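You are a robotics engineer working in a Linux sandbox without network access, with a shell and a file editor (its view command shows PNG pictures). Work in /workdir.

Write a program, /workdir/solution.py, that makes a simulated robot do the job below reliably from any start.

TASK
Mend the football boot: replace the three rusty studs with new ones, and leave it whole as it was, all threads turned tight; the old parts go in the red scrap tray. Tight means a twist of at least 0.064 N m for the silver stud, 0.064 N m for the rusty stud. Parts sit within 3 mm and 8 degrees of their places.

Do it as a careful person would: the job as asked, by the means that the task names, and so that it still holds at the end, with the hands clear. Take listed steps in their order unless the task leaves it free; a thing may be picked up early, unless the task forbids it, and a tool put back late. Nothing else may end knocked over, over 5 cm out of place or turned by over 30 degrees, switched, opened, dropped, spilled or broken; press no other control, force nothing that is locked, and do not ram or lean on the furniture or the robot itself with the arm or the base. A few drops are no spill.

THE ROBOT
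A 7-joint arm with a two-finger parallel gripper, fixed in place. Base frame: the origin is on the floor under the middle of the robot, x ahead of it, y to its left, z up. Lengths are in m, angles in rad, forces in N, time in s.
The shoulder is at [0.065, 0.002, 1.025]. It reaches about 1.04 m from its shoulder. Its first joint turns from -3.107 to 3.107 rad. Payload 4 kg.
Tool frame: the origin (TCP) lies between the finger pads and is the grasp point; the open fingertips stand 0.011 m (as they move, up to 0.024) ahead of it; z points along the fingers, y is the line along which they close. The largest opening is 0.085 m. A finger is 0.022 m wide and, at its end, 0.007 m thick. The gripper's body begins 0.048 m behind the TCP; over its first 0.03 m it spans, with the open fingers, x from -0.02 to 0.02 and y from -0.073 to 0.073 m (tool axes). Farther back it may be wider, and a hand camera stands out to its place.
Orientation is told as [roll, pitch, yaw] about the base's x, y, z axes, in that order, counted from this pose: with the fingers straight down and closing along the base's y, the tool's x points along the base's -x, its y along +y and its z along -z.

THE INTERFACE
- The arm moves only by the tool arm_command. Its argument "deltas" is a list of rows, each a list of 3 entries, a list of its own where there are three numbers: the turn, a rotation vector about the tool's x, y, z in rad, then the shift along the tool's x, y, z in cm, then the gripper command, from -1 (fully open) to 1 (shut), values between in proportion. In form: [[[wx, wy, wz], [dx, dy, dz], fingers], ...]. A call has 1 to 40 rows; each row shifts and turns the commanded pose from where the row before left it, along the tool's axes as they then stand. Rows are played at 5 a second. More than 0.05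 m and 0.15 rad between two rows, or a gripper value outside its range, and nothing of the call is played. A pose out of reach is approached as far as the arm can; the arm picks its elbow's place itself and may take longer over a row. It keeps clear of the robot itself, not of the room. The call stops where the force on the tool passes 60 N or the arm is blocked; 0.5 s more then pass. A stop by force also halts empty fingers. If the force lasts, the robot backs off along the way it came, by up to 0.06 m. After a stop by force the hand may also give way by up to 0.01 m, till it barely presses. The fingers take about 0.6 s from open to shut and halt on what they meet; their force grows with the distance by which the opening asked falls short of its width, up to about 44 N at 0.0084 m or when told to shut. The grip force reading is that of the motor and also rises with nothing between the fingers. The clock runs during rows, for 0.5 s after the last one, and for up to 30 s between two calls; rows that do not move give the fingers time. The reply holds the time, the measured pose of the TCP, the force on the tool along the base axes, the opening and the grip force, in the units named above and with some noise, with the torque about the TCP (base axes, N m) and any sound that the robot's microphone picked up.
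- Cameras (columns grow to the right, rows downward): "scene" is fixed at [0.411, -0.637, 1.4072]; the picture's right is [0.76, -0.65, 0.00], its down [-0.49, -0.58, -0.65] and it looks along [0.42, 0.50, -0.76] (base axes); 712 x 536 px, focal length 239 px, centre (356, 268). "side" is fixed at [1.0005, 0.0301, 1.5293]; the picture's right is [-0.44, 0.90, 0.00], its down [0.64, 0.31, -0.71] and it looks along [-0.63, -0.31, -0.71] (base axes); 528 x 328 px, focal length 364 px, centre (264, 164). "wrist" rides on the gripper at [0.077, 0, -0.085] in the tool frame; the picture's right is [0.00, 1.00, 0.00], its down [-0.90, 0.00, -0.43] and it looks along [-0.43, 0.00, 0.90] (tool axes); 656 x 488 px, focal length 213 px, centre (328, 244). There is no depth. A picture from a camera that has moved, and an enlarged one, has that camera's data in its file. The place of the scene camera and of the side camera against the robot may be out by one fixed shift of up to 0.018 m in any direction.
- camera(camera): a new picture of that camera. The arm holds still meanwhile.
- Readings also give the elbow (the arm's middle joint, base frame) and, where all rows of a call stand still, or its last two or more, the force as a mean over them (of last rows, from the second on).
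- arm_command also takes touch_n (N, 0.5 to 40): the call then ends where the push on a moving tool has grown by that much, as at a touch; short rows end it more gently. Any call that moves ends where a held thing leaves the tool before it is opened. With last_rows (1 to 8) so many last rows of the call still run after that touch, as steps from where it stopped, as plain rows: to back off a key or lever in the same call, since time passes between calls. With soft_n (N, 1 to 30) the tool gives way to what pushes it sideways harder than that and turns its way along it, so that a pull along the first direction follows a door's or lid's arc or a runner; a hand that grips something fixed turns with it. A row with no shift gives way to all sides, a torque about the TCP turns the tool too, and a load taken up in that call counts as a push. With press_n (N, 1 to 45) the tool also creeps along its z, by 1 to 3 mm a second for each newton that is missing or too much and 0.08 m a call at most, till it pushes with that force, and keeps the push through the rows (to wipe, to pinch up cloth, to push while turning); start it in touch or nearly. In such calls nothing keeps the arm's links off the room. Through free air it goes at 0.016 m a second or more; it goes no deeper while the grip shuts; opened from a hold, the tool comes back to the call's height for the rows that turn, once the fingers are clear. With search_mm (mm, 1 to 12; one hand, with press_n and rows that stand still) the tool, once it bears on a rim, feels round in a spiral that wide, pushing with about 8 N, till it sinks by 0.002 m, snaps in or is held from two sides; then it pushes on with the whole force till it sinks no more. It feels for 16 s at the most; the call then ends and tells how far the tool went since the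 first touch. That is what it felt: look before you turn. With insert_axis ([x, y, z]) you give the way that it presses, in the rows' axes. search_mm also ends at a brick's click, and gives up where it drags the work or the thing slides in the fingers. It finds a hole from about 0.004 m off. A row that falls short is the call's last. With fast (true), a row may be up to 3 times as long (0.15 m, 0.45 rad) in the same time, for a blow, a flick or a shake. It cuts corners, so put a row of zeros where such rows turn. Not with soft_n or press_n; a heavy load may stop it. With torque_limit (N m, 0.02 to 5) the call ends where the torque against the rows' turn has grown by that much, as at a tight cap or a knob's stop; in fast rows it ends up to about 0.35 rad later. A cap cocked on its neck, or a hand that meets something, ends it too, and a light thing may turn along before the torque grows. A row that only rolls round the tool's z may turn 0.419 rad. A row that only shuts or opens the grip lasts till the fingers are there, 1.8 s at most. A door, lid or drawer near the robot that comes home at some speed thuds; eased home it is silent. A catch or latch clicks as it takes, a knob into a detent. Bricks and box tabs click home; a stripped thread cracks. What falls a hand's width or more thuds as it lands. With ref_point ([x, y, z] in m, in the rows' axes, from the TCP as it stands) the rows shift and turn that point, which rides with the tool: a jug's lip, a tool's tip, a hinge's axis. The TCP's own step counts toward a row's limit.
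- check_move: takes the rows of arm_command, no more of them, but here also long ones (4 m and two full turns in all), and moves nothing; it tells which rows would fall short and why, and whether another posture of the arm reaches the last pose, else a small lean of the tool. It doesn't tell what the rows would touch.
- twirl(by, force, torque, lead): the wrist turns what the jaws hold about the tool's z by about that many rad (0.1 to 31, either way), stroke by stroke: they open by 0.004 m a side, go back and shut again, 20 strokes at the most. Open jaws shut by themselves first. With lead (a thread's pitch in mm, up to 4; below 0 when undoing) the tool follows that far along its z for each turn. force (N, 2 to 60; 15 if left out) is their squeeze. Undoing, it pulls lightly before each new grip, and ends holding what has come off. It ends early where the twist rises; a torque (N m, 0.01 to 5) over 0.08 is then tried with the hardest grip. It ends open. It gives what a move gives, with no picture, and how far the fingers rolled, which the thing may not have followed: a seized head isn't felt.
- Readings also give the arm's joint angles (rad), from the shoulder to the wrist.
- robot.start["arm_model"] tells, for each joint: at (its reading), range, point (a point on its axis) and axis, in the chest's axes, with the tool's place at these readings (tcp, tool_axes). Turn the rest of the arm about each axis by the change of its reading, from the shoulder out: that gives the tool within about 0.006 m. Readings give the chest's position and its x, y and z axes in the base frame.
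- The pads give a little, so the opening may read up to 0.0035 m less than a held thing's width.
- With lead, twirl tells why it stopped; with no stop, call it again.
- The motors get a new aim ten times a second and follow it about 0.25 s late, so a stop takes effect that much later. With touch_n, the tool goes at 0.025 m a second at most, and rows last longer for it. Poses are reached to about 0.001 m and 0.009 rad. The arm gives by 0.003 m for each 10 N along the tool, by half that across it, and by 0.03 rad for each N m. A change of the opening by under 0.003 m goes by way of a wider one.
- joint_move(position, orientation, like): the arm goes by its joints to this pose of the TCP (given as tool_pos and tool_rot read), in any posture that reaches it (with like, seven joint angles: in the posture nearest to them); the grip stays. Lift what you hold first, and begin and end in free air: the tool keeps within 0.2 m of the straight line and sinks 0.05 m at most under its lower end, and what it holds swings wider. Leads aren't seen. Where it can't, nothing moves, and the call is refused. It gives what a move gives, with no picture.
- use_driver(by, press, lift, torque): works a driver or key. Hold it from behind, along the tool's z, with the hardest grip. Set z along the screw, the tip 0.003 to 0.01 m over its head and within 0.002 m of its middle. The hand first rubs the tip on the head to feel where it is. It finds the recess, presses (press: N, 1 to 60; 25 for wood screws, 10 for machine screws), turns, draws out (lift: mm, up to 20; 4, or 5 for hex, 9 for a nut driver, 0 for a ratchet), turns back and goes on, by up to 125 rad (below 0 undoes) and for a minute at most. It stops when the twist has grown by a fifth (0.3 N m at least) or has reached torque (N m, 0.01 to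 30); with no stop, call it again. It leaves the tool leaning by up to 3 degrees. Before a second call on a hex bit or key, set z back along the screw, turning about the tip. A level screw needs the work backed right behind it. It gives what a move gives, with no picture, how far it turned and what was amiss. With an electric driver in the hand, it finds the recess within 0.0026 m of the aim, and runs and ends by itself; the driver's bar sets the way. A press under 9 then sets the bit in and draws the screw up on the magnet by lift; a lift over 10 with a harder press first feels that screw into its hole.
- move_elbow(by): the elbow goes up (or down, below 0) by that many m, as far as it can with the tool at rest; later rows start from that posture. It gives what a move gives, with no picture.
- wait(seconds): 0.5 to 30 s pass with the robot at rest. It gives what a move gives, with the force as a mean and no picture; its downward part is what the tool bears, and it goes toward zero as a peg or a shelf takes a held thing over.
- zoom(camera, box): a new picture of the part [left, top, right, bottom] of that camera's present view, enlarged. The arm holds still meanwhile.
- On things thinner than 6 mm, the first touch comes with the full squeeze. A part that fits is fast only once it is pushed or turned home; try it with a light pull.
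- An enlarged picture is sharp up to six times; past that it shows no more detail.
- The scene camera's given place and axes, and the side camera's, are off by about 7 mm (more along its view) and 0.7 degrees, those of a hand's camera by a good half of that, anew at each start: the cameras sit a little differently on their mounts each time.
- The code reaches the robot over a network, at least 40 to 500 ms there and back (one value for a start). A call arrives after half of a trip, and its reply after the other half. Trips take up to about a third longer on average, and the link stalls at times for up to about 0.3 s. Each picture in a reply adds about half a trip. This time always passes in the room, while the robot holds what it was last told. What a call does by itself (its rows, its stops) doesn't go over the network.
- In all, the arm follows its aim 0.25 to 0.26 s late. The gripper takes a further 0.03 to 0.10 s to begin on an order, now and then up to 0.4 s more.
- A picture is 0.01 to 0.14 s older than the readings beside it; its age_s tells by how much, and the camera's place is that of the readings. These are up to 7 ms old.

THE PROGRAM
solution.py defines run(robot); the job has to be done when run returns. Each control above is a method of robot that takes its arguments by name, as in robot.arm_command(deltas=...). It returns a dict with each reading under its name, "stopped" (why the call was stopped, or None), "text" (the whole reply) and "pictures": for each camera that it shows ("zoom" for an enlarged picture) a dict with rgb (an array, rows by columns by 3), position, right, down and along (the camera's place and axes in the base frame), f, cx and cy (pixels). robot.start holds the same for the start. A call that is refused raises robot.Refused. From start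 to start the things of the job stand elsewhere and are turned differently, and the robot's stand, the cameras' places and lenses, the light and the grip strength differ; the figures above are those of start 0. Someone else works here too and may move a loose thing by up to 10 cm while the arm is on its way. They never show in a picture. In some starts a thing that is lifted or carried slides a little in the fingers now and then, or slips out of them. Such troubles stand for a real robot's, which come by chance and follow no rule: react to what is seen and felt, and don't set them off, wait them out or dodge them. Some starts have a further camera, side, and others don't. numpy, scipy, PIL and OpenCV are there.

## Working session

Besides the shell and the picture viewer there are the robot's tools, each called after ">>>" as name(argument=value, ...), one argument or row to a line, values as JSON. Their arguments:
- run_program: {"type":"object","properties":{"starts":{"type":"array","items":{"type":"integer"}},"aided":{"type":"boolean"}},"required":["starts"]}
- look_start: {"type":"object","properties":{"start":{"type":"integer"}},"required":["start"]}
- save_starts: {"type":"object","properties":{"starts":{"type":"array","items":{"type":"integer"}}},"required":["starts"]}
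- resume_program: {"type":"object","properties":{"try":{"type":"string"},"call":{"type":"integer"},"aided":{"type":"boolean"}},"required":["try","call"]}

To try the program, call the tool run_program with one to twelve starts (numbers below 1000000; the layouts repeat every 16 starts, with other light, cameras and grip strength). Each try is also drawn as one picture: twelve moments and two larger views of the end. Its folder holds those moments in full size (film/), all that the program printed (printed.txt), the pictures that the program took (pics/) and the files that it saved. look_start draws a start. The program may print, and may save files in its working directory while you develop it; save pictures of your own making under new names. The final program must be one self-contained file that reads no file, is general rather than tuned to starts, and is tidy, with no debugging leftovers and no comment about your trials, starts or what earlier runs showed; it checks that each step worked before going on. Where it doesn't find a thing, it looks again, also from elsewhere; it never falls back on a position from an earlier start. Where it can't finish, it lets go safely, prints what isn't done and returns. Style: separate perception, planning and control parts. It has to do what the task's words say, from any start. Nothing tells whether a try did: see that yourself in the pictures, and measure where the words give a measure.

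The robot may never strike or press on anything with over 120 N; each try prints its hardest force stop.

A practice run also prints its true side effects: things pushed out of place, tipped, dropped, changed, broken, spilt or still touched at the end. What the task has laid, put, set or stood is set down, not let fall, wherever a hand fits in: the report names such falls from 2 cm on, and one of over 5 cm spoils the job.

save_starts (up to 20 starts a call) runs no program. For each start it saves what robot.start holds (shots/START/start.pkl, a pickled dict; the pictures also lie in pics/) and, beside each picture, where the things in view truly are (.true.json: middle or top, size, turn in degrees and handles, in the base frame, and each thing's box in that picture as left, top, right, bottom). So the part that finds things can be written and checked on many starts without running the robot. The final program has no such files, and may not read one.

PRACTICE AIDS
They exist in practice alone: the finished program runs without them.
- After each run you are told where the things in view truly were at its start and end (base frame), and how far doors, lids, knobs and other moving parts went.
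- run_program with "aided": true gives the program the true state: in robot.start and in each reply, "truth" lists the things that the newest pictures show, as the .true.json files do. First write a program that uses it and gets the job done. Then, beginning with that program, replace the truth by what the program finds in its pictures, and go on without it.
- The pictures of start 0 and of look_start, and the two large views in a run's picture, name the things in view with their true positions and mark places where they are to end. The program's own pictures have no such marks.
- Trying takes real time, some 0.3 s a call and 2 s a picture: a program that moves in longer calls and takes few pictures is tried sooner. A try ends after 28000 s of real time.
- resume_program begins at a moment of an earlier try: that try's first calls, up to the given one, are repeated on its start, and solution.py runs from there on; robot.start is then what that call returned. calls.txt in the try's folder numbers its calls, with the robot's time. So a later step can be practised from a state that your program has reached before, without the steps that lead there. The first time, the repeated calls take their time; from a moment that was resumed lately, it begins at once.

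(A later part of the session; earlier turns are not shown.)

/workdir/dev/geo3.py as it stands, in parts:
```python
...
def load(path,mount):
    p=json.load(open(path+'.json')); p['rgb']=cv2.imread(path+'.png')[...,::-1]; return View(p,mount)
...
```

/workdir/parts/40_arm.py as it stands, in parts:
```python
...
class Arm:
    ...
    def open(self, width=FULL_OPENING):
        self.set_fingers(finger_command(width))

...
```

```bash
cd /workdir && cat parts/23_studs.py parts/30_reach.py
```

```text
# ======================================================================================
# Perception: loose studs
# ======================================================================================

RUST = np.array([100.0, 40.0, 15.0])


def ring_values(image, radius, count=16):
    """For each pixel, the image's values on a ring around it."""
    return np.stack([ndimage.shift(image, np.round(radius * level(a)[:2]), order=0, mode="nearest")
                     for a in np.arange(count) * math.tau / count])


def stud_spots(view, places, kind):
    """Spots that might be studs among a grid of places, 1 mm apart: (strength, place) pairs.
    A silver stud shows as a glint with darker surroundings, a rusty one as a dark brown blot."""
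    pixels = view.project(places)
    rgb = sample(blur(view.rgb, 0.6), pixels)
    if kind == "silver":
        image, shapes = np.log(rgb.min(axis=2) + 20), ((2.0, 7.5), (2.0, 12))
    else:
        unlike = np.log((rgb + 20) / (RUST + 20))
        image = -0.4 * np.abs(unlike.mean(axis=2)) - np.linalg.norm(np.diff(unlike, axis=2), axis=2)
        image, shapes = image.astype(np.float32), ((3.0, 17),)
    strength = np.max([blur(image, core) - np.sort(ring_values(blur(image, 1.0), radius), axis=0)[-3]
                       for core, radius in shapes], axis=0)
    strength *= ndimage.minimum_filter(view.shows(pixels), 9)
    peaks = (strength == ndimage.maximum_filter(strength, 21)) & (strength > 0.08)
    return list(zip(strength[peaks], places[peaks]))


def stud_cues(view, near):
    """For each pixel: the direction of a sharp edge there as a doubled angle (two values,
    small for a faint edge), and how much darker it is than its surroundings."""
    per_mm = view.scale(near) * MM
    image = np.log(view.rgb + 20)
    sharp = blur(image, 0.9) - blur(image, max(0.6 * per_mm, 2.0))
    gx, gy = (cv2.Sobel(sharp, cv2.CV_32F, *order, scale=1 / 8) for order in ((1, 0), (0, 1)))
    xx, yy, xy = ((a * b).sum(axis=2) for a, b in ((gx, gx), (gy, gy), (gx, gy)))
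    energy = xx + yy + 0.01 ** 2
    grey = image.mean(axis=2)
    dark = np.clip((blur(grey, 5 * per_mm) - grey) / 0.3, -1, 1)
    cues = np.dstack([(xx - yy) / energy, 2 * xy / energy, dark])
    return blur(cues * view.free[..., None], 0.35 * per_mm)


def clear_of_head(view, stud, points):
    """Which points of a stud's shank its head doesn't hide."""
    facing = stud.local(view.position)[2] < 0
    return facing | ~covered(view, stud.apply(HEAD), view.project(points), 1.0)


def stud_contours(view, stud):
    """The visible edges of a stud: points on it, and the normals there in the picture."""
    points, normals = outline(view, stud.apply(SHANK), 1.5 * MM)
    shown = clear_of_head(view, stud, points)
    contours = [outline(view, stud.apply(HEAD), 1.2 * MM), (points[shown], normals[shown])]
    rise = unit(stud.local(view.position))[2]
    if rise > 0.3:
        contours.append(outline(view, stud.apply(HEAD_TOP), 0.6 * MM))
    elif rise < -0.1:
        contours.append(outline(view, stud.apply(HEAD_BASE), 1.5 * MM))
    points, normals = map(np.vstack, zip(*contours))
    shown = view.shows(view.project(points))
    return points[shown], normals[shown]


def stud_scores(view, cues, stud, shifts):
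    """How well a stud explains a picture (up to 1), for each of many small shifts of it."""
    points, normals = stud_contours(view, stud)
    if len(points) < 20:
        return np.zeros(len(shifts))
    x, y = normals.T
    shank = stud.apply(SHANK_CORE)
    shank = shank[clear_of_head(view, stud, shank)]
    wanted = np.vstack([np.column_stack([x * x - y * y, 2 * x * y, 0 * x]), np.tile(UP, (len(shank), 1))])
    moves = view.project(stud.p + shifts) - view.project(stud.p)
    pixels = view.project(np.vstack([points, shank])) + moves[:, None]
    return np.einsum("spc,pc->s", sample(cues, pixels), wanted) / len(wanted)


def resting_studs(place):
    """The ways a stud can rest with its middle over a place on a level surface."""
    axes = [UP, -UP] + [level(a) for a in np.arange(24) * math.tau / 24]
    studs = [Pose.along(place - 6 * MM * axis, axis) for axis in axes]
    return [stud.shifted((place[2] - stud.apply(STUD)[:, 2].min()) * UP) for stud in studs]


def nudged(stud, change):
    """A stud, shifted along its own axes by three values in mm and tilted about its middle
    by two more in hundredths of a radian."""
    R = stud.R @ turn([0.01 * change[3], 0.01 * change[4], 0.0])
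    return Pose(stud.apply(STUD_MIDDLE + change[:3] * MM) - R @ STUD_MIDDLE, R)


def refine_stud(views, stud, stiffness):
    """Fits a stud to the edges in some views.  Each value by which it can be nudged is held
    back by its `stiffness`."""
    change = np.zeros(5)
    images = [blur(view.rgb, 0.9) / (blur(view.rgb, 8.0) + 20) for view in views]
    for reach in (1.6 * MM, 1.0 * MM, 0.6 * MM):
        pose, found = nudged(stud, change), []
        for view, image in zip(views, images):
            points, normals = stud_contours(view, pose)
            if len(points):
                scale = view.scale(pose.p)
                pixels, strength = find_edges(image, view.project(points), normals, max(reach * scale, 2))
                weight = strength / (strength + 0.06) / (0.25 * MM * scale)
                found.append((view, (pose.local(points), pixels, normals), weight))
        change = least_squares(
            lambda x: np.concatenate([w * edge_gaps(v, nudged(stud, x), e) for v, e, w in found]
                                     + [x * stiffness]), change, loss="soft_l1", f_scale=0.5).x
    return nudged(stud, change)


def best_fit(views, guesses, shifts, stiffness):
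    """The stud that best explains some views, of the guesses moved by each of the shifts;
    returns it, refined, with its score."""
    cues = [stud_cues(view, guesses[0].p) for view in views]

    def best_shift(stud, shifts):
        scores = np.mean([stud_scores(v, c, stud, shifts) for v, c in zip(views, cues)], axis=0)
        return stud.shifted(shifts[scores.argmax()]), scores.max()

    ranked = sorted((best_shift(guess, shifts.reshape(-1, 3)) for guess in guesses),
                    key=lambda fit: -fit[1])
    lying = [stud for stud, _ in ranked if abs(stud.axis[2]) < 0.7][:3]
    on_end = [stud for stud, _ in ranked if abs(stud.axis[2]) >= 0.7][:2]
    return max((best_shift(refine_stud(views, stud, np.array(stiffness)), np.zeros((1, 3)))
                for stud in lying + on_end), key=lambda fit: fit[1])


def fit_loose(views, place, levels):
    """The stud that rests near a place, on a surface at one of these heights, and its score."""
    guesses = [stud for z in levels for stud in resting_studs(at_height(place, z))]
    stud, score = best_fit(views, guesses, square(13), (0.1, 0.1, 0.1, 0.4, 0.4))
    for axis in (UP, -UP, unit(stud.axis * [1, 1, 0] + [1e-9, 0, 0])):
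        if angle_between(stud.axis, axis) < 0.1:
            stud = Pose.along(stud.apply(STUD_MIDDLE) - 6 * MM * axis, axis)
    return stud, score


def fit_again(view, stud):
    """A stud where it was seen before, or moved a little on its surface, and its score."""
    found, score = best_fit([view], [stud], square(4), (0.1, 0.1, 0.1, 5, 5))
    middle = stud.apply(STUD_MIDDLE)
    return stud.shifted(view.on_level(view.project(found.apply(STUD_MIDDLE)), middle[2]) - middle), score


def lengthwise(held):
    """Whether a stud, given in the tool frame, has its two ends on the pads."""
    return abs(held.axis[1]) > 0.7


def in_jaws(held):
    """A stud's pose in the tool frame, squared up as the pads force it to be."""
    if lengthwise(held):
        R = turn(swing(UP, unit(held.axis * [0, 1, 0])))
    else:
        axis, y = unit(held.axis * [1, 0, 1]), np.array([0.0, 1.0, 0.0])
        R = np.column_stack([np.cross(y, axis), y, axis])
    return Pose(held.apply(STUD_MIDDLE) * [1, 0, 1] - R @ STUD_MIDDLE, R)


def fit_held(view, held):
    """The pose in the tool frame of the stud between the fingers, and its score.  The stud
    is taken to sit about as before, unless another pose fits clearly better."""
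    fits = []
    for pitches, span in (((-5, 0, 5), 2), (range(-60, 61, 10), 8)):
        guesses = [view.tool @ nudged(held, np.array([0, 0, 0, 0, pitch])) for pitch in pitches]
        shifts = square(span)[..., [0, 2, 1]] @ view.tool.R.T
        fits.append(best_fit([view], guesses, shifts, (0.1, 0.3, 0.2, 2, 0.15)))
    stud, score = fits[int(fits[1][1] > fits[0][1] + 0.04)]
    return in_jaws(view.tool.inverse() @ stud), score


def fit_in_socket(view, socket):
    """A stud that stands in a socket or on it, and its score."""
    shifts = np.arange(-1, 7.1, 0.5)[:, None] * MM * UP
    return best_fit([view], [Pose.flat(socket)], shifts, (1, 1, 0.05, 1, 1))


def strays_on_sole(view, boot, studded):
    """Places on the white sole where something lies that doesn't belong there."""
    around = grid(np.arange(-138, 139) * MM, np.arange(-50, 51) * MM, SOLE_LEVEL)
    pixels = view.project(boot.apply(around))
    plain = on_sole(around) & view.shows(pixels)
    for solid in ([STRIPE] + [SOCKET_RING + socket for socket in SOCKETS]
                  + [HEAD + SOCKETS[k] for k in studded]):
        plain &= ~covered(view, boot.apply(solid), pixels, 1.5 * MM * view.scale(boot.p))
    shade = sample(view.rgb, pixels).min(axis=2)
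    marked = blur((plain & (shade < 0.68 * np.median(shade[plain]))).astype(np.float32), 5.0)
    peaks = (marked == ndimage.maximum_filter(marked, 21)) & (marked > 0.3)
    return list(boot.apply(around[peaks]))


def scrap_in_tray(view, tray):
    """The middles of the rusty studs that a view from above shows in the tray."""
    spots = [place for strength, place in stud_spots(view, tray.apply(square(85) + 14 * MM * UP), "rusty")
             if strength > 0.13 and in_tray(tray, place, 8 * MM)]
    middles = []
    for stud, score in (fit_loose([view], place, [tray.p[2] + TRAY_FLOOR]) for place in spots):
        if score > 0.5 and all(apart(stud.apply(STUD_MIDDLE), other) > 10 * MM for other in middles):
            middles.append(stud.apply(STUD_MIDDLE))
    return middles


def stud_kind(views, stud):
    core = stud.apply(lathe([(3, 4), (9, 4), (14, 3)], 8))
    colours = np.vstack([sample(view.rgb, view.project(core)) for view in views])
    return "rusty" if np.median(rustiness(colours)) > 0.2 else "silver"


# ======================================================================================
# Planning: reach, free space and routes
# ======================================================================================

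class Reach:
    """What the arm can reach with its elbow up."""
    STRETCH_SPARE = 6 * MM
    WRIST_BEND = (0.3, 1.92)
    WRIST_ROLL = 2.7

    def __init__(self, start):
        model = start["arm_model"]
        points = np.array(model["point"]) + start["chest position"]
        self.shoulder = at_height(points[0], points[1][2])
        self.upper = np.linalg.norm(points[3] - points[1])
        self.fore = np.linalg.norm(points[5] - points[3])
        self.hand = np.linalg.norm(np.subtract(model["tcp"], model["point"][5]))

    def bearing(self, point):
        return azimuth_of(point - self.shoulder)

    def to_wrist(self, pose):
        return pose.p - self.hand * pose.axis - self.shoulder

    def spare(self, pose):
        """How much farther the arm could stretch."""
        return self.upper + self.fore - np.linalg.norm(self.to_wrist(pose))

    def wrist(self, pose):
        """The angles of the last three joints: forearm roll, bend and hand roll."""
        line = self.to_wrist(pose)
        span = np.linalg.norm(line)
        side = unit(np.cross(UP, line))
        dip = math.acos(np.clip((span ** 2 + self.fore ** 2 - self.upper ** 2)
                                / (2 * span * self.fore), -1.0, 1.0))
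        forearm = (line * math.cos(dip) + np.cross(side, line) * math.sin(dip)) / span
        hinge = unit(np.cross(forearm, pose.axis))
        x = pose.R[:, 0]
        return (angle_between(side, hinge), angle_between(forearm, pose.axis),
                math.atan2(x @ hinge, x @ np.cross(pose.axis, hinge)))

    def allows(self, pose, easing=0.0):
        """Whether a pose is reached with room to spare; `easing` (0 to 1) asks for less."""
        if (self.spare(pose) < self.STRETCH_SPARE * (1 - 0.5 * easing)
                or np.linalg.norm(self.to_wrist(pose)[:2]) < 0.26):
            return False
        twist, bend, roll = self.wrist(pose)
        low, high = self.WRIST_BEND
        return (twist < 1.9 + 0.3 * easing and low - 0.1 * easing < bend < high + 0.07 * easing
                and abs(roll) < self.WRIST_ROLL + 0.2 * easing)

    def compose(self, point, spin, lean=np.zeros(3)):
        """The pose at a point with the camera turned `spin` from straight away from the
        robot, and the hand then leant by a rotation vector."""
        yaw = self.bearing(point) + math.pi + spin
        return Pose(point, turn(lean) @ turn(yaw * UP) @ FINGERS_DOWN)

    def split(self, pose):
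        """The spin and the lean of a pose."""
        lean = swing(-UP, pose.axis)
        spin = azimuth_of(turn(-lean) @ pose.R[:, 0]) - self.bearing(pose.p)
        roll = self.wrist(pose)[2]
        return roll + wrap(spin - roll), lean

    def leant_in(self, pose, pivot=None, spare=STRETCH_SPARE):
        """The pose, leant about a pivot towards the robot as far as the reach calls for."""
        pivot = pose.p if pivot is None else pivot
        step = turn(-0.004 * level(self.bearing(pose.p) + math.pi / 2))
        for _ in range(250):
            if self.spare(pose) >= spare:
                break
            pose = Pose(pivot + step @ (pose.p - pivot), step @ pose.R)
        return pose

    def glide(self, start, goal, stride=0.035):
        """Poses on a straight line, turning the way round that the wrist allows."""
        (spin0, lean0), (spin1, lean1) = self.split(start), self.split(goal)
        turning = (abs(spin1 - spin0 + wrap(self.bearing(goal.p) - self.bearing(start.p)))
                   + np.linalg.norm(lean1 - lean0))
        count = math.ceil(max(np.linalg.norm(goal.p - start.p) / stride, turning / 0.11, 1))
        between = [self.compose(start.p + t * (goal.p - start.p), spin0 + t * (spin1 - spin0),
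                                lean0 + t * (lean1 - lean0)) for t in np.arange(1, count) / count]
        spare = min(self.spare(start), self.spare(goal), 2 * self.STRETCH_SPARE)
        return [self.leant_in(pose, spare=spare) for pose in between] + [goal]


@dataclass(frozen=True, eq=False)
class Block:
    """An upright obstacle with rounded corners, in the frame of the thing it is part of."""
    frame: Pose
    middle: tuple
    half: tuple
    rounding: float
    span: tuple

    def distance(self, points):
        local = self.frame.local(points)
        out = np.abs(local[..., :2] - self.middle) - self.half + self.rounding
        sideways = (np.linalg.norm(np.maximum(out, 0), axis=-1)
                    + np.minimum(out.max(axis=-1), 0) - self.rounding)
        upright = np.maximum(local[..., 2] - self.span[1], self.span[0] - local[..., 2])
        return np.where((sideways > 0) & (upright > 0), np.hypot(sideways, upright),
                        np.maximum(sideways, upright))


def boot_blocks(boot, sockets_with_studs):
    shapes = [((-64, 1.5), (74, 35), 30, (-127, -2)),        # heel and waist
              ((50, -0.5), (58, 47), 42, (-60, -2)),         # forefoot
              ((100, -1), (38, 34), 33, (-50, -2)),          # toe
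              ((40, 0), (60, 16), 12, (-127, -50)),          # post
              ((0, 0), (140, 60), 12, (-127, -117))]         # plate
    blocks = [Block(boot, *(np.multiply(value, MM) for value in shape)) for shape in shapes]
    return blocks + [stud_block(boot.apply(SOCKETS[k] + STUD_MIDDLE)) for k in sockets_with_studs]


def stud_block(middle, radius=STUD_RADIUS):
    return Block(Pose.flat(middle), (0, 0), (radius, radius), radius, (-12 * MM, 12 * MM))


def tray_blocks(tray):
    wall = 2 * MM
    return [Block(tray, end * across * (TRAY_HALF - wall), np.where(across, wall, TRAY_HALF), 0,
                  (0, TRAY_RIM)) for across in np.eye(2) for end in (-1, 1)]


class Space:
    """The known obstacles, over a ground that is taken to be cluttered up to `ground`."""

    def __init__(self, blocks, ground):
        self.blocks = blocks
        self.ground = ground
        self.top = max([ground] + [block.frame.p[2] + block.span[1] for block in blocks])

    def distance(self, points):
        distances = [block.distance(points) for block in self.blocks]
        return np.min(distances + [np.full(points.shape[:-1], np.inf)], axis=0)

    def clearance(self, poses, body):
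        """The least distance from the blocks, up to 3 cm, of a body at these poses."""
        points = np.vstack([pose.apply(body) for pose in poses])
        return self.distance(points[points[:, 2] < self.top + 0.03]).min(initial=0.03)

    def in_sight(self, eye, point):
        line = point + np.linspace(0.04, 1.0, 60)[:, None] * (eye - point)
        return self.distance(line).min() > 6 * MM


def route(reach, space, body, start, goal):
    """Poses that lead up, across and down to a goal, as low as the obstacles allow."""
    tight = min(space.clearance([start], body), space.clearance([goal], body), 8 * MM) - 2 * MM
    best = None
    for z in max(start.p[2], goal.p[2]) + np.arange(0.0, 0.25, 0.015):
        rise, fall = (reach.leant_in(Pose(at_height(end.p, z), end.R)) for end in (start, goal))
        across = reach.glide(rise, fall)
        lowest = min(pose.apply(body)[:, 2].min() for pose in across)
        closer = reach.glide(rise, fall, 0.012)
        if lowest < space.ground or space.clearance(closer, body) < min(15 * MM, tight + z - goal.p[2]):
            continue
        legs = reach.glide(start, rise, 0.01) + reach.glide(fall, goal, 0.01)
        path = reach.glide(start, rise) + across + reach.glide(fall, goal)
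        if space.clearance(legs, body) >= min(tight, 2 * MM):
            if all(reach.allows(pose, 1.0) for pose in path):
                return path
            best = best or path
    if best is None:
        raise Trouble("there is no free way for the hand")
    return best


def viewpoint(reach, eye, target, spin, lean=np.zeros(3)):
    """A pose that has the camera at `eye` and the target in view, clear of the fingers,
    with the hand's spin as near to the given one as may be; None if there is none."""
    for trial in sorted(spin + np.arange(-5.2, 5.3, 0.4), key=lambda s: abs(s - spin)):
        pose = reach.compose(eye, trial, lean)
        pose = reach.leant_in(pose.shifted(-pose.R @ CAMERA.p), eye, 20 * MM)
        x, y, z = (pose @ CAMERA).local(target)
        if abs(trial) < 2.5 and abs(x) < 0.8 * z and -0.95 * z < y < 0.08 * z and reach.allows(pose):
            return pose
    return None
```

```bash
cd /workdir && cat parts/32_grasp.py parts/40_arm.py; cat dev/rec.py dev/j1.py; cat mk.sh lg.sh ev.sh
```

```text
# ======================================================================================
# Planning: taking studs up and putting them down
# ======================================================================================

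APPROACH_OPENING = 30 * MM
HOVER = 32 * MM
SOCKET_LEAN = 0.3              # the most that the hand may lean when it sets a stud in
STANDING_LEAN = 0.8            # and when it stands one up on the board


def slant(held):
    """The angle by which the hand leans when the stud that it holds is upright."""
    return angle_between(held.axis, -UP)


def hovering(reach, pose, direction, height=HOVER):
    return reach.leant_in(pose.shifted(height * direction))


@dataclass(frozen=True, eq=False)
class Grip:
    """A way to hold a stud: its width between the pads, and the points in its frame
    (midway between the pads) that they must cover."""
    width: float
    core: np.ndarray
    extra_cost: float

    @property
    def opening(self):
        return self.width + APPROACH_OPENING - 2 * STUD_RADIUS


ACROSS = Grip(2 * STUD_RADIUS, np.linspace(0.5 * MM, STUD_WAIST - 0.5 * MM, 12)[:, None] * UP, 0.0)
ENDWISE = Grip(STUD_HEIGHT + SHANK_LENGTH, STUD_MIDDLE + lathe([(0, 4)], 12), 0.8)


def grip_of(held):
    return ENDWISE if lengthwise(held) else ACROSS


def grasp_axes(stud):
    """The grips that a resting stud allows, each with the hand's orientations for it."""
    if abs(stud.axis[2]) > 0.9:
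        closings = [(ACROSS, stud.R @ level(a)) for a in np.arange(24) * math.tau / 24]
    else:
        closings = [(ACROSS, turn(roll * stud.axis) @ unit(np.cross(UP, stud.axis)))
                    for roll in np.add.outer([0, math.pi], [0, -0.08, 0.08, -0.16, 0.16]).ravel()]
        closings += [(ENDWISE, stud.axis), (ENDWISE, -stud.axis)]
    leans = np.outer([-1, 1], [0.03, 0.06, 0.1, 0.15, 0.2, 0.28, 0.4, 0.55, 0.7, 0.8, 0.9]).ravel()
    for grip, y in closings:
        for lean in (0.0, *leans):
            z = turn(lean * y) @ unit(y[2] * y - UP)
            yield grip, np.column_stack([np.cross(y, z), y, z])


def handling_cost(stud, R, to_be_fitted):
    """How much work is left after a stud has been taken up with this orientation."""
    lean, angle = angle_between(R[:, 2], -UP), angle_between(R[:, 2], -stud.axis)
    if not to_be_fitted:
        return lean
    if angle < STANDING_LEAN:
        return angle + 0.6 * (angle > SOCKET_LEAN)
    to_lay_down = abs(angle - math.pi / 2)
    return 3.0 + 0.5 * lean + to_lay_down + 3.0 * (to_lay_down > STANDING_LEAN)


@functools.cache
def finger_ends(grip):
    """Points on the ends of the fingers, both open for a grip and shut on the stud."""
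    points = np.vstack(finger_parts(grip.width) + finger_parts(grip.opening))
    return points[points[:, 2] > -12 * MM]


def grasp_options(reach, stud, to_be_fitted):
    """The poses in which the pads would hold a stud and stay clear of the ground, as
    (cost, grip, pose), the cheapest first."""
    ground = stud.apply(STUD)[:, 2].min()
    options = []
    for grip, R in grasp_axes(stud):
        core, tip = stud.apply(grip.core), fingertip(grip.width)
        central = Pose(core.mean(axis=0) - tip * R[:, 2], R)
        if not reach.allows(central, 1.0):
            continue
        effort = (handling_cost(stud, R, to_be_fitted) + grip.extra_cost
                  + 0.03 * abs(reach.wrist(central)[2]))
        lowest = central.apply(finger_ends(grip))[:, 2].min()
        for depth, aside in itertools.product((1.5, 3, 4.5, 6.5), (0, -3, 3, -6, 6)):
            shift = R @ [aside * MM, 0, depth * MM]
            pose = central.shifted(shift)
            x, _, z = pose.local(core).T
            overlap = ((np.abs(x) < PAD_HALF_WIDTH) & (z < tip)).mean()
            if lowest + shift[2] > ground + 1.8 * MM and overlap > 0.6:
                options.append((effort + 0.025 * abs(aside) + 0.5 * (1 - overlap)
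                                + 0.03 * abs(depth - 4.5), grip, pose))
    return sorted(options, key=lambda option: option[0])


def plan_grasp(reach, space, stud, steps, to_be_fitted, failed=()):
    """The best grip and pose to take up a stud with; `failed` are poses tried in vain."""
    bodies = {grip: hand_points(grip.opening) for grip in (ACROSS, ENDWISE)}
    best_cost, best = math.inf, None
    for cost, grip, pose in grasp_options(reach, stud, to_be_fitted):
        if cost >= best_cost:
            break
        gap = steps.clearance(pose.apply(finger_ends(grip))) / MM
        cost += 0.12 * np.clip(6 - gap, 0, 6) + 0.7 * np.clip(2 - gap, 0, 10)
        cost += sum(4 * max(0.0, 1 - pose.gap(other) / 0.08) for other in failed)
        if cost >= best_cost:
            continue
        above = hovering(reach, pose, -pose.axis)
        if not (reach.allows(pose) and reach.allows(above, 0.5)
                and pose.apply(HAND_BODY)[:, 2].min() > space.ground):
            continue
        clearance = space.clearance([pose, pose.shifted(-HOVER / 2 * pose.axis), above], bodies[grip])
        cost += 0.06 * max(0.0, 10 - clearance / MM)
        if clearance > 1.5 * MM and cost < best_cost:
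            best_cost, best = cost, (grip, pose)
    if best is None:
        raise Trouble("a stud lies where the hand can't get at it")
    return best


def resting_pose(reach, held, attitude, heading, place):
    """The hand's pose that sets the held stud down on a place: "upright", "lying" or
    "as held".  The heading turns the hand about the vertical."""
    axis = FINGERS_DOWN @ held.axis
    wanted = {"upright": UP, "as held": axis, "lying": unit(axis * [1, 1, 0] + [1e-6, 0, 0])}[attitude]
    pose = Pose(np.zeros(3), turn(heading * UP) @ turn(swing(axis, wanted)) @ FINGERS_DOWN)
    stud = pose @ held
    foot = at_height(stud.apply(STUD_MIDDLE), stud.apply(STUD)[:, 2].min())
    return reach.leant_in(pose.shifted(place - foot), place)


def plan_placement(reach, space, hand, held, attitude, places, most_tilt):
    """The best of the ways to set the held stud down on one of the places, which are given
    in order of preference; returns the place and the hand's heading, or None."""
    body = hand_points(grip_of(held).opening)
    spin = reach.wrist(hand)[2]
    best_cost, best = math.inf, None
    for rank, place in enumerate(places):
        for heading in np.arange(24) * math.tau / 24:
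            if 0.02 * rank >= best_cost:
                return best
            pose = resting_pose(reach, held, attitude, heading, place)
            above = hovering(reach, pose, UP)
            stud = pose @ held
            tilt = {"upright": angle_between(stud.axis, UP), "lying": abs(stud.axis[2]),
                    "as held": angle_between(pose.axis, -UP)}[attitude]
            roll = reach.wrist(pose)[2]
            cost = 0.02 * rank + 10 * tilt + 0.1 * abs(roll) + 0.03 * abs(roll - spin)
            if (tilt > most_tilt or cost >= best_cost or not reach.allows(pose)
                    or not reach.allows(above, 0.5)
                    or pose.apply(HAND_BODY)[:, 2].min() < max(space.ground - 15 * MM, place[2] + 15 * MM)):
                continue
            poses = [pose, above]
            if attitude == "lying":
                again = steep_grasp(stud)
                if not all(reach.allows(p) for p in (again, again.shifted(-HOVER * again.axis))):
                    continue
                poses.append(again)
            clearance = space.clearance(poses, body)
            cost += 0.05 * max(0.0, 20 - clearance / MM)
            if clearance > 2 * MM and cost < best_cost:
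                best_cost, best = cost, (place, heading)
    return best


def steep_grasp(stud):
    """The hand's pose that takes up a lying stud so that it can be stood on its shank."""
    z = unit(-1.2 * stud.axis - UP)
    y = unit(np.cross(z, UP))
    return Pose(stud.p - 18 * MM * z, np.column_stack([np.cross(y, z), y, z]))


# ======================================================================================
# Control: the arm, its fingers and its camera
# ======================================================================================

def finger_command(opening):
    return float(np.clip(1 - 2 * opening / FULL_OPENING, -1.0, 1.0))


def subdivide(start, path, stride):
    """A path with so many poses put in that each is one row from the one before."""
    poses = [start]
    for pose in path:
        here = poses[-1]
        shift, rotation = pose.p - here.p, turn_vector(here.R.T @ pose.R)
        count = math.ceil(max(np.linalg.norm(shift) / stride, np.linalg.norm(rotation) / 0.14) - 1e-3)
        poses += [Pose(here.p + shift * k / count, here.R @ turn(rotation * k / count))
                  for k in range(1, count + 1)]
    return poses[1:]


class Arm:
    """The robot's controls, with its latest readings."""
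    TOUCH = 3.0
    ARRIVED = 9 * MM

    def __init__(self, robot):
        self.robot = robot
        self.reading = robot.start
        self.lens = robot.start["pictures"]["wrist"]
        self.mount = np.zeros(6)
        self.fingers = finger_command(self.opening)
        self.aim = self.pose           # the commanded pose, as far as it can be told
        self.strained = False          # whether the arm has fallen short of a pose

    @property
    def pose(self):
        rotation = Rotation.from_euler("xyz", self.reading["tool_rot"]).as_matrix()
        return Pose(np.array(self.reading["tool_pos"], float), rotation @ FINGERS_DOWN)

    @property
    def opening(self):
        return self.reading["grip_width"]

    @property
    def holding(self):
        """Whether the shut fingers have something as wide as a stud between them."""
        return self.fingers == 1.0 and 13 * MM < self.opening < 26 * MM

    def call(self, control, **arguments):
        """Works one control; returns why it stopped early, or None."""
        try:
            self.reading = getattr(self.robot, control)(**arguments)
        except self.robot.Refused as refusal:
            raise Trouble(f"{control} was refused: {refusal}") from refusal
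        if self.reading["stopped"] or control != "arm_command" or "out of reach" in self.reading["text"]:
            self.aim = self.pose
        return self.reading["stopped"]

    def play(self, poses, **guards):
        """Commands one row for each of the poses; returns why it stopped early, or None."""
        steps = [a.inverse() @ b for a, b in zip([self.aim] + poses, poses)]
        self.aim = poses[-1]
        stopped = self.call("arm_command", **guards, deltas=[
            [turn_vector(step.R).tolist(), (100 * step.p).tolist(), self.fingers] for step in steps])
        miss = self.aim.inverse() @ self.pose
        share = 0.35 if self.aim.gap(self.pose) < self.ARRIVED else 1.0
        self.aim = self.aim @ Pose(share * miss.p, turn(share * turn_vector(miss.R)))
        return stopped

    def follow(self, path, stride=0.045, **guards):
        """Moves through these poses; returns why it didn't get to the last one, or None.
        Where the arm falls a little short on the way, it goes on from there."""
        shortfalls = 0
        while path := subdivide(self.aim, path, stride):
            stopped = self.play(path[:40], **guards)
            if stopped:
                return stopped
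            gaps = [self.pose.gap(pose) for pose in path[:40]]
            done = len(gaps)
            if gaps[-1] > self.ARRIVED:
                done = 1 + int(np.argmin(gaps))
                shortfalls += 1
                if shortfalls > 5 or done == len(path) or min(gaps) > 3 * self.ARRIVED:
                    self.strained = True
                    return "the arm fell short of a pose"
            path = path[done:]
        return None

    def settle(self, goal):
        """Takes out what is left of the way to a goal."""
        for _ in range(4):
            miss = goal.inverse() @ self.pose
            if np.linalg.norm(miss.p * [1, 1, 0.6]) < 0.9 * MM and np.abs(turn_vector(miss.R)).max() < 0.012:
                break
            if self.follow([goal]):
                break

    def feel(self, path, stride):
        """Creeps along a path; returns whether it felt a touch on the way."""
        stopped = self.follow(path, stride, touch_n=self.TOUCH)
        if stopped and "as much as was asked" not in stopped:
            raise Trouble(f"a move was stopped: {stopped}")
        return bool(stopped)

    def unwind(self):
        """Rolls the hand back to the middle of its last joint's range."""
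        angle = self.reading["joint angles"][6]
        count = math.ceil(abs(angle) / 0.35)
        if count > 1:
            self.play([self.aim @ Pose.flat(np.zeros(3), angle * k / count) for k in range(1, count + 1)])

    def set_fingers(self, command):
        self.fingers = command
        self.call("arm_command", deltas=[[[0, 0, 0], [0, 0, 0], command]] * 2)

    def open(self, width=FULL_OPENING):
        self.set_fingers(finger_command(width))

    def shut(self):
        self.set_fingers(1.0)

    def unfold(self, pose, bearing):
        """Goes to a pose in the posture with the elbow up and the joints in mid-range."""
        angles = Rotation.from_matrix(pose.R @ FINGERS_DOWN).as_euler("xyz")
        self.call("joint_move", position=pose.p.tolist(), orientation=angles.tolist(),
                  like=[bearing, 0.4, 0.0, 1.3, 0.0, 1.4, 0.0])
        self.strained = False

    def twirl(self, angle, force, **limits):
        """Turns a stud on its thread; returns how far the fingers rolled and why it stopped."""
        stopped = self.call("twirl", by=angle, force=force,
                            lead=math.copysign(THREAD_PITCH_MM, angle), **limits)
        self.fingers = 1.0 if "still held" in (stopped or "") else finger_command(self.opening)
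        return abs(self.reading["fingers rolled"]), stopped or ""

    def picture(self, points=None):
        """A view from the hand's camera, enlarged to frame these points if any are given."""
        if points is None:
            reply = self.robot.camera(camera="wrist")["pictures"]["wrist"]
        else:
            reply = self.robot.zoom(camera="wrist", box=self.frame(points))["pictures"]["zoom"]
        return View(reply, self.mount, self.pose, self.opening)

    def frame(self, points):
        """The box of the whole picture that shows these points."""
        camera = self.pose @ CAMERA
        whole = View(dict(self.lens, position=camera.p, right=camera.R[:, 0], down=camera.R[:, 1],
                          along=camera.R[:, 2]), self.mount)
        size = np.array(whole.rgb.shape[1::-1], float)
        pixels = np.clip(whole.project(points.reshape(-1, 3)), 0, size)
        low, high = pixels.min(axis=0), pixels.max(axis=0)
        half = size / 2 * np.clip(((high - low) / size).max(), 1 / 6, 0.98)
        middle = np.clip((low + high) / 2, half, size - half)
        return np.concatenate([middle - half, middle + half]).tolist()


import pickle, time, traceback
class Rec:
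    """dev wrapper: logs calls, keeps the truth and the picture numbers"""
    def __init__(s,robot):
        s.r=robot; s.start=robot.start; s.Refused=robot.Refused; s.n=0; s.f=open('log.txt','w'); s.truth={}; s.pics=[]; s.tag=''; s.last=robot.start; s.note(robot.start)
    def note(s,o):
        if o.get('truth') is not None: s.now=o['truth']
    def log(s,*a): print(*a,file=s.f,flush=True)
    def __getattr__(s,name):
        fn=getattr(s.r,name)
        def call(**kw):
            s.n+=1; t=time.time()
            try: o=fn(**kw)
            except Exception as e: s.log(s.n,name,'EXC',e); raise
            s.note(o)
            k={a:(len(b) if a=='deltas' else np.round(b,3).tolist() if not isinstance(b,str) else b) for a,b in kw.items()}
            if o.get('pictures'):
                for c,p in o['pictures'].items(): s.pics.append(dict(n=s.n,tag=s.tag,pic={a:b for a,b in p.items() if a!='rgb'},jpg=cv2.imencode('.png',np.asarray(p['rgb']))[1],p=s.last['tool_pos'],rot=s.last['tool_rot'],w=s.last['grip_width'],truth=o.get('truth')))
                s.log(s.n,name,s.tag,k)
            else:
                s.last=o if 'tool_pos' in o else s.last
                extra=[l for l in o['text'].split('\n') if not l.startswith(('chest','elbow','joint angles','joints allow','clock','tool_','wrist_f','torque','grip','truth'))]
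                s.log(s.n,name,k,'t',o.get('clock'),o.get('tool_pos'),o.get('tool_rot'),'w',o.get('grip_width'),'F',o.get('wrist_force'),'q',o.get('joint angles'),' ; '.join(extra)[:400])
            return o
        return call
    def save(s,**kw): pickle.dump(dict(pics=s.pics,**kw),open('rec.pkl','wb'))
def _wrap(cls,name,r,show=None):
    fn=getattr(cls,name) if cls else globals()[name]
    def w(*a,**k):
        old=r.tag
        if cls: r.tag=name; r.log('>>',name,[np.round(x,3).tolist() if isinstance(x,(np.ndarray,float,int)) else x if isinstance(x,str) else '' for x in a[1:]])
        t=time.process_time()
        try: o=fn(*a,**k)
        except Trouble as e: r.log('!!',name,e); raise
        finally: r.tag=old
        if show: r.log('  =',name,show(o,*a),'%.1fs'%(time.process_time()-t))
        return o
    w.__name__=name
    setattr(cls,name,w) if cls else globals().__setitem__(name,w)
def _mm(v): return np.round(np.array(v)*1000,1).tolist()
def instrument(r):
    def near(p):
        T=[t for t in getattr(r,'now',[]) if 'stud' in t['name']]
        if not T: return ''
        t=min(T,key=lambda t:np.linalg.norm(np.array(t['centre'])-p)); return f"true {t['name'][0]} d={_mm(p-t['centre'])} tilt {t['tilt']}"
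    def st(s): return f"{_mm(s.apply(STUD_MIDDLE))} tilt {math.degrees(angle_between(s.axis,UP)):.1f} {near(s.apply(STUD_MIDDLE))}"
    for n in 'find_boot look_at_boot look_at_tray inspect survey search'.split(): _wrap(Bench,n,r)
    _wrap(None,'scrap_in_tray',r,lambda o,v,t:[_mm(t.local(p)[:2]) for p in o])
    for n in 'measure_hold pick_up hover_over_socket unscrew scrap retrieve fetch bring_new regrasp insert tighten recover let_go'.split(): _wrap(Job,n,r)
    _play=Arm.play
    def play(s,poses,**k):
        o=_play(s,poses,**k); m=poses[-1].inverse()@s.pose; r.log('   e',_mm(m.p),_mm(turn_vector(m.R)),o[:20] if o else ''); return o
    Arm.play=play
    _wrap(Job,'lower',r,lambda o,*a:_mm(o))
    _wrap(None,'calibrate',r,lambda o,v,*a:o and (len(v),_mm(o[0].p),round(math.degrees(o[0].heading),1),_mm(o[1])))
    _wrap(None,'fit_loose',r,lambda o,v,*a:f"{len(v)} views {o[1]:.2f} {st(o[0])}")
    _wrap(None,'fit_again',r,lambda o,v,s:f"{o[1]:.2f} moved {_mm(o[0].p-s.p)} {st(o[0])}")
    _wrap(None,'fit_held',r,lambda o,v,h:f"{o[1]:.2f} p {_mm(o[0].p)} was {_mm(h.p)} slant {slant(o[0]):.3f} was {slant(h):.3f} {st(v.tool@o[0])}")
    _wrap(None,'fit_in_socket',r,lambda o,v,s:f"{o[1]:.2f} d {_mm(o[0].p-s)} {st(o[0])}")
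    _wrap(None,'fit_boot',r,lambda o,v,b,*a:f"{o[2]:.2f} n {len(o[1][0])} moved {_mm(o[0].p-b.p)} {math.degrees(wrap(o[0].heading-b.heading)):.2f} at {_mm(o[0].p)}")
    _wrap(None,'plan_grasp',r,lambda o,R,sp,s,*a:f"lean {angle_between(o.axis,-UP):.2f} held {_mm((o.inverse()@s).p)} q {np.round(R.wrist(o),2)} clear {sp.clearance([o],hand_points(.03))*1000:.0f} spare {R.spare(o)*1000:.0f}")
    _wrap(None,'plan_placement',r,lambda o,*a:o and (a[4],_mm(o[0]),round(o[1],2)))
_run=run
def run(robot):
    r=Rec(robot); instrument(r)
    try: _run(r)
    except Exception: traceback.print_exc(); r.log(traceback.format_exc())
    r.save(boot=(np.zeros(3),0),mount=np.zeros(6))
#!/bin/bash
# mk.sh [dev tail files...]
cd /workdir; cat parts/*.py "$@" > solution.py; python3 -m py_compile solution.py && wc -l solution.py
#!/bin/bash
# lg.sh run from to : compact log
sed -n "/^$2 /,/^$3 /p" runs/$1/log.txt | sed -e "s/arm_command {'deltas': /mv{/; s/ zoom \([a-z_]*\) .*/ zoom/; s/ camera \([a-z_]*\) .*/ cam/; s/mean force: \[[^]]*\]//; s/out of reach, approached as far as the arm can/OOR/; s/; the commanded pose is now the measured one//; s/'touch_n': 3.0/T/; s/, / /g" | { if [ -z "$4" ]; then sed -e 's/ q \[[^]]*\]//; s/ F \[[^]]*\]//'; else cat; fi; } | cut -c1-260
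#!/bin/bash
# ev.sh run nth before : lines before the nth trouble (innermost only)
f=runs/$1/log.txt
n=$(awk '/^!!/{if(prev!=1){print NR}; prev=1; next}{prev=0}' $f | sed -n "$2p")
sed -n "$((n-$3)),$((n+${4:-0}))p" $f | grep -v "^   e " | sed -e "s/arm_command {'deltas': /mv{/; s/ zoom \([a-z_]*\) .*/ zoom/; s/ camera \([a-z_]*\) .*/ cam/; s/mean force: \[[^]]*\]//; s/out of reach, approached as far as the arm can/OOR/; s/; the commanded pose .*//; s/'touch_n': 3.0/T/; s/, / /g; s/the force on the tool changed by as much as was asked/TOUCH/; s/(1 is at the shoulder)//" | cut -c1-270
```

```bash
cd /workdir && ls runs | tail -15 && grep -h " twirl " runs/015*/log.txt | sed -e 's/ t [0-9.]* \[[^]]*\] \[[^]]*\]//; s/ F \[[^]]*\] q \[[^]]*\]//' | cut -c1-330 | head -40
```

```text
014_start34
014_start37
014_start38
014_start44
014_start45
015_start32
015_start33
015_start35
015_start37
015_start38
015_start39
015_start41
015_start44
015_start45
015_start46
62 twirl {'by': -24.0, 'force': 30, 'lead': -0.8} w 0.028 mean force: [-0.27, 0.0, 0.06] ; fingers rolled: -15.533 ; strokes: 6
71 twirl {'by': -24.0, 'force': 30, 'lead': -0.8} w 0.0274 mean force: [0.18, 0.01, -0.06] ; fingers rolled: -15.533 ; strokes: 6
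81 twirl {'by': -24.0, 'force': 30, 'lead': -0.8} w 0.0183 fingers rolled: -9.425 ; strokes: 4 ; stopped: it has come off its thread and is still held
111 twirl {'by': -24.0, 'force': 30, 'lead': -0.8} w 0.0279 mean force: [0.12, -0.08, 0.06] ; fingers rolled: -15.184 ; strokes: 6
120 twirl {'by': -24.0, 'force': 30, 'lead': -0.8} w 0.028 mean force: [-0.12, -0.04, 0.06] ; fingers rolled: -15.184 ; strokes: 6
129 twirl {'by': -24.0, 'force': 30, 'lead': -0.8} w 0.0188 fingers rolled: -9.076 ; strokes: 4 ; stopped: it has come off its thread and is still held
158 twirl {'by': -24.0, 'force': 30, 'lead': -0.8} w 0.0278 mean force: [-0.21, 0.11, 0.15] ; fingers rolled: -15.533 ; strokes: 6
167 twirl {'by': -24.0, 'force': 30, 'lead': -0.8} w 0.0279 mean force: [-0.29, 0.01, -0.17] ; fingers rolled: -15.533 ; strokes: 6
176 twirl {'by': -24.0, 'force': 30, 'lead': -0.8} w 0.0177 fingers rolled: -9.25 ; strokes: 4 ; stopped: it has come off its thread and is still held
244 twirl {'by': 24.0, 'force': 15, 'lead': 0.8, 'torque': 0.13} w 0.0279 mean force: [0.08, -0.02, 0.02] ; fingers rolled: 15.708 ; strokes: 6
253 twirl {'by': 24.0, 'force': 15, 'lead': 0.8, 'torque': 0.13} w 0.0279 mean force: [-0.13, 0.05, -0.03] ; fingers rolled: 15.184 ; strokes: 6
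262 twirl {'by': 24.0, 'force': 15, 'lead': 0.8, 'torque': 0.13} w 0.0282 mean force: [-0.05, 0.03, -0.03] ; fingers rolled: 6.44 ; strokes: 5 ; stopped: the twist at the wrist rose to the torque asked for
296 twirl {'by': 24.0, 'force': 15, 'lead': 0.8, 'torque': 0.13} w 0.0281 mean force: [0.13, 0.04, 0.16] ; fingers rolled: 15.533 ; strokes: 6
306 twirl {'by': 24.0, 'force': 15, 'lead': 0.8, 'torque': 0.13} w 0.0282 mean force: [0.13, 0.16, 0.1] ; fingers rolled: 15.533 ; strokes: 6
314 twirl {'by': 24.0, 'force': 15, 'lead': 0.8, 'torque': 0.13} w 0.0281 mean force: [-0.03, -0.02, -0.02] ; fingers rolled: 6.336 ; strokes: 5 ; stopped: the twist at the wrist rose to the torque asked for
404 twirl {'by': 24.0, 'force': 15, 'lead': 0.8, 'torque': 0.13} w 0.0285 mean force: [0.12, -0.02, -0.13] ; fingers rolled: 15.882 ; strokes: 6
413 twirl {'by': 24.0, 'force': 15, 'lead': 0.8, 'torque': 0.13} w 0.0279 mean force: [0.15, 0.02, 0.09] ; fingers rolled: 15.708 ; strokes: 6
422 twirl {'by': 24.0, 'force': 15, 'lead': 0.8, 'torque': 0.13} w 0.027 mean force: [-0.03, 0.02, 0.08] ; fingers rolled: 5.603 ; strokes: 4 ; stopped: the twist at the wrist rose to the torque asked for
62 twirl {'by': -24.0, 'force': 30, 'lead': -0.8} w 0.0282 mean force: [0.14, -0.2, -0.16] ; fingers rolled: -16.057 ; strokes: 6
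72 twirl {'by': -24.0, 'force': 30, 'lead': -0.8} w 0.0284 mean force: [-0.03, -0.02, -0.12] ; fingers rolled: -16.057 ; strokes: 6
81 twirl {'by': -24.0, 'force': 30, 'lead': -0.8} w 0.0182 fingers rolled: -6.632 ; strokes: 3 ; stopped: it has come off its thread and is still held
110 twirl {'by': -24.0, 'force': 30, 'lead': -0.8} w 0.0282 mean force: [-0.07, -0.13, 0.0] ; fingers rolled: -15.882 ; strokes: 6
119 twirl {'by': -24.0, 'force': 30, 'lead': -0.8} w 0.0279 mean force: [0.15, 0.09, 0.08] ; fingers rolled: -15.882 ; strokes: 6
128 twirl {'by': -24.0, 'force': 30, 'lead': -0.8} w 0.0188 fingers rolled: -6.458 ; strokes: 3 ; stopped: it has come off its thread and is still held
160 twirl {'by': -24.0, 'force': 30, 'lead': -0.8} w 0.0282 mean force: [-0.19, 0.03, -0.02] ; fingers rolled: -16.057 ; strokes: 6
170 twirl {'by': -24.0, 'force': 30, 'lead': -0.8} w 0.028 mean force: [-0.25, 0.19, -0.16] ; fingers rolled: -16.057 ; strokes: 6
179 twirl {'by': -24.0, 'force': 30, 'lead': -0.8} w 0.0188 fingers rolled: -6.632 ; strokes: 3 ; stopped: it has come off its thread and is still held
243 twirl {'by': 24.0, 'force': 15, 'lead': 0.8, 'torque': 0.13} w 0.0279 mean force: [-0.32, 0.04, -0.09] ; fingers rolled: 16.057 ; strokes: 6
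254 twirl {'by': 24.0, 'force': 15, 'lead': 0.8, 'torque': 0.13} w 0.0278 mean force: [0.18, -0.19, -0.17] ; fingers rolled: 15.882 ; strokes: 6
263 twirl {'by': 24.0, 'force': 15, 'lead': 0.8, 'torque': 0.13} w 0.0282 mean force: [0.01, 0.07, 0.04] ; fingers rolled: 5.777 ; strokes: 4 ; stopped: the twist at the wrist rose to the torque asked for
299 twirl {'by': 24.0, 'force': 15, 'lead': 0.8, 'torque': 0.13} w 0.0283 mean force: [0.23, -0.01, -0.01] ; fingers rolled: 16.057 ; strokes: 6
309 twirl {'by': 24.0, 'force': 15, 'lead': 0.8, 'torque': 0.13} w 0.0279 mean force: [0.06, 0.31, -0.1] ; fingers rolled: 16.057 ; strokes: 6
318 twirl {'by': 24.0, 'force': 15, 'lead': 0.8, 'torque': 0.13} w 0.0271 mean force: [-0.23, -0.03, 0.01] ; fingers rolled: 5.515 ; strokes: 4 ; stopped: the twist at the wrist rose to the torque asked for
62 twirl {'by': -24.0, 'force': 30, 'lead': -0.8} w 0.0279 mean force: [0.07, 0.1, -0.01] ; fingers rolled: -16.057 ; strokes: 6
71 twirl {'by': -24.0, 'force': 30, 'lead': -0.8} w 0.0282 mean force: [0.08, 0.13, -0.11] ; fingers rolled: -16.057 ; strokes: 6
81 twirl {'by': -24.0, 'force': 30, 'lead': -0.8} w 0.0188 fingers rolled: -6.632 ; strokes: 3 ; stopped: it has come off its thread and is still held
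109 twirl {'by': -24.0, 'force': 30, 'lead': -0.8} w 0.0281 mean force: [-0.06, -0.07, -0.05] ; fingers rolled: -15.882 ; strokes: 6
118 twirl {'by': -24.0, 'force': 30, 'lead': -0.8} w 0.0281 mean force: [-0.08, 0.04, 0.08] ; fingers rolled: -15.882 ; strokes: 6
127 twirl {'by': -24.0, 'force': 30, 'lead': -0.8} w 0.0187 fingers rolled: -6.458 ; strokes: 3 ; stopped: it has come off its thread and is still held
158 twirl {'by': -24.0, 'force': 30, 'lead': -0.8} w 0.0284 mean force: [-0.05, 0.23, 0.08] ; fingers rolled: -16.057 ; strokes: 6
```

```bash
cd /workdir && python3 -c "
import json
for t in json.load(open('shots/0/pics/000_scene.true.json')) if True else []:
    print(t)
" 2>&1 | cut -c1-260 | head -30; ls runs/015_start32 runs/015_start32/film; tail -30 runs/015_start32/printed.txt; cat dev/load.py
```

```text
time_s
things
runs/015_start32:
calls.txt
film
film.png
log.txt
pics
printed.txt
rec.pkl
solution.py

runs/015_start32/film:
00_0s.png
01_31s.png
02_53s.png
03_83s.png
04_109s.png
05_283s.png
06_376s.png
07_630s.png
08_920s.png
09_1195s.png
10_1442s.png
11_1782s.png
fetch: a stud is no longer where it was seen
fetch: a move was stopped: the arm fell short of a pose
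['silver', 'silver', 'silver', 'silver', 'silver', 'silver'] 3 3
import glob,json,pickle,sys,os,time
sys.path.insert(0,'/workdir')
for _f in sorted(glob.glob('/workdir/parts/*.py')): exec(compile(open(_f).read(),_f,'exec'))
np.set_printoptions(precision=4,suppress=True,linewidth=160)
def tool_of(pic):
    c=Pose(np.array(pic['position'],float),np.array([pic['right'],pic['down'],pic['along']],float).T)
    return c@CAMERA.inverse()
def load_pic(path):
    j=json.load(open(path.replace('.png','.json'))); j['rgb']=cv2.imread(path)[...,::-1].copy(); return j
def bgr(view): return np.ascontiguousarray(view.rgb[...,::-1]).clip(0,255).astype(np.uint8)
def draw(im,view,pts,col=(0,255,0),sp=0.001):
    P,N=outline(view,pts,sp)
    for p in view.project(P): cv2.circle(im,tuple(np.round(p).astype(int)),1,col,-1)
def tile(ims,out,cols,scale=1.0):
    ims=[cv2.resize(i,None,fx=scale,fy=scale,interpolation=cv2.INTER_AREA if scale<1 else cv2.INTER_CUBIC) for i in ims]
    h=max(i.shape[0] for i in ims); w=max(i.shape[1] for i in ims); rows=-(-len(ims)//cols)
    M=np.zeros((rows*h,cols*w,3),np.uint8)
    for k,i in enumerate(ims): M[k//cols*h:k//cols*h+i.shape[0],k%cols*w:k%cols*w+i.shape[1]]=i if i.ndim==3 else i[...,None]
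    cv2.imwrite(out,M)
def load_run(d,fixz=True):
    rec=pickle.load(open(f'/workdir/runs/{d}/rec.pkl','rb')); V=[]
    mount=np.array(rec['mount']); p,h=rec['boot']; p=np.array(p)
    cal=[l for l in open(f'/workdir/runs/{d}/log.txt') if '= calibrate (' in l]
    if cal:
        c=eval(cal[-1].split('calibrate')[1].rsplit(' ',1)[0]); p=np.array(c[1])*MM; h=math.radians(c[2]); mount=np.array(c[3])*MM; fixz=False
    if fixz:
        dz=0.881-p[2]; p[2]=0.881; mount[:3]+=np.array([0,0,-dz])@CAMERA.R
    for r in rec['pics']:
        pic=dict(r['pic'],rgb=cv2.imdecode(r['jpg'],1))
        tool=Pose(np.array(r['p']),Rotation.from_euler('xyz',r['rot']).as_matrix()@FINGERS_DOWN)
        v=View(pic,mount,tool,r['w']); v.tag=r['tag']; v.truth=r['truth']; v.n=r['n']; V.append(v)
    return Pose.flat(p,h),V
def closes(V):
    G={}
    for v in V:
        if v.tag.startswith('close'): G.setdefault(v.tag,[]).append(v)
    return [(np.array(k.split()[1:4],float),g) for k,g in G.items()]
def crop(v,c,half=0.024,size=200):
    u=v.project(c); r=half*v.scale(c); g=np.linspace(-r,r,size); px=u+np.stack(np.meshgrid(g,g),-1)
    return np.ascontiguousarray(sample(v.rgb,px)[...,::-1]).clip(0,255).astype(np.uint8)
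```

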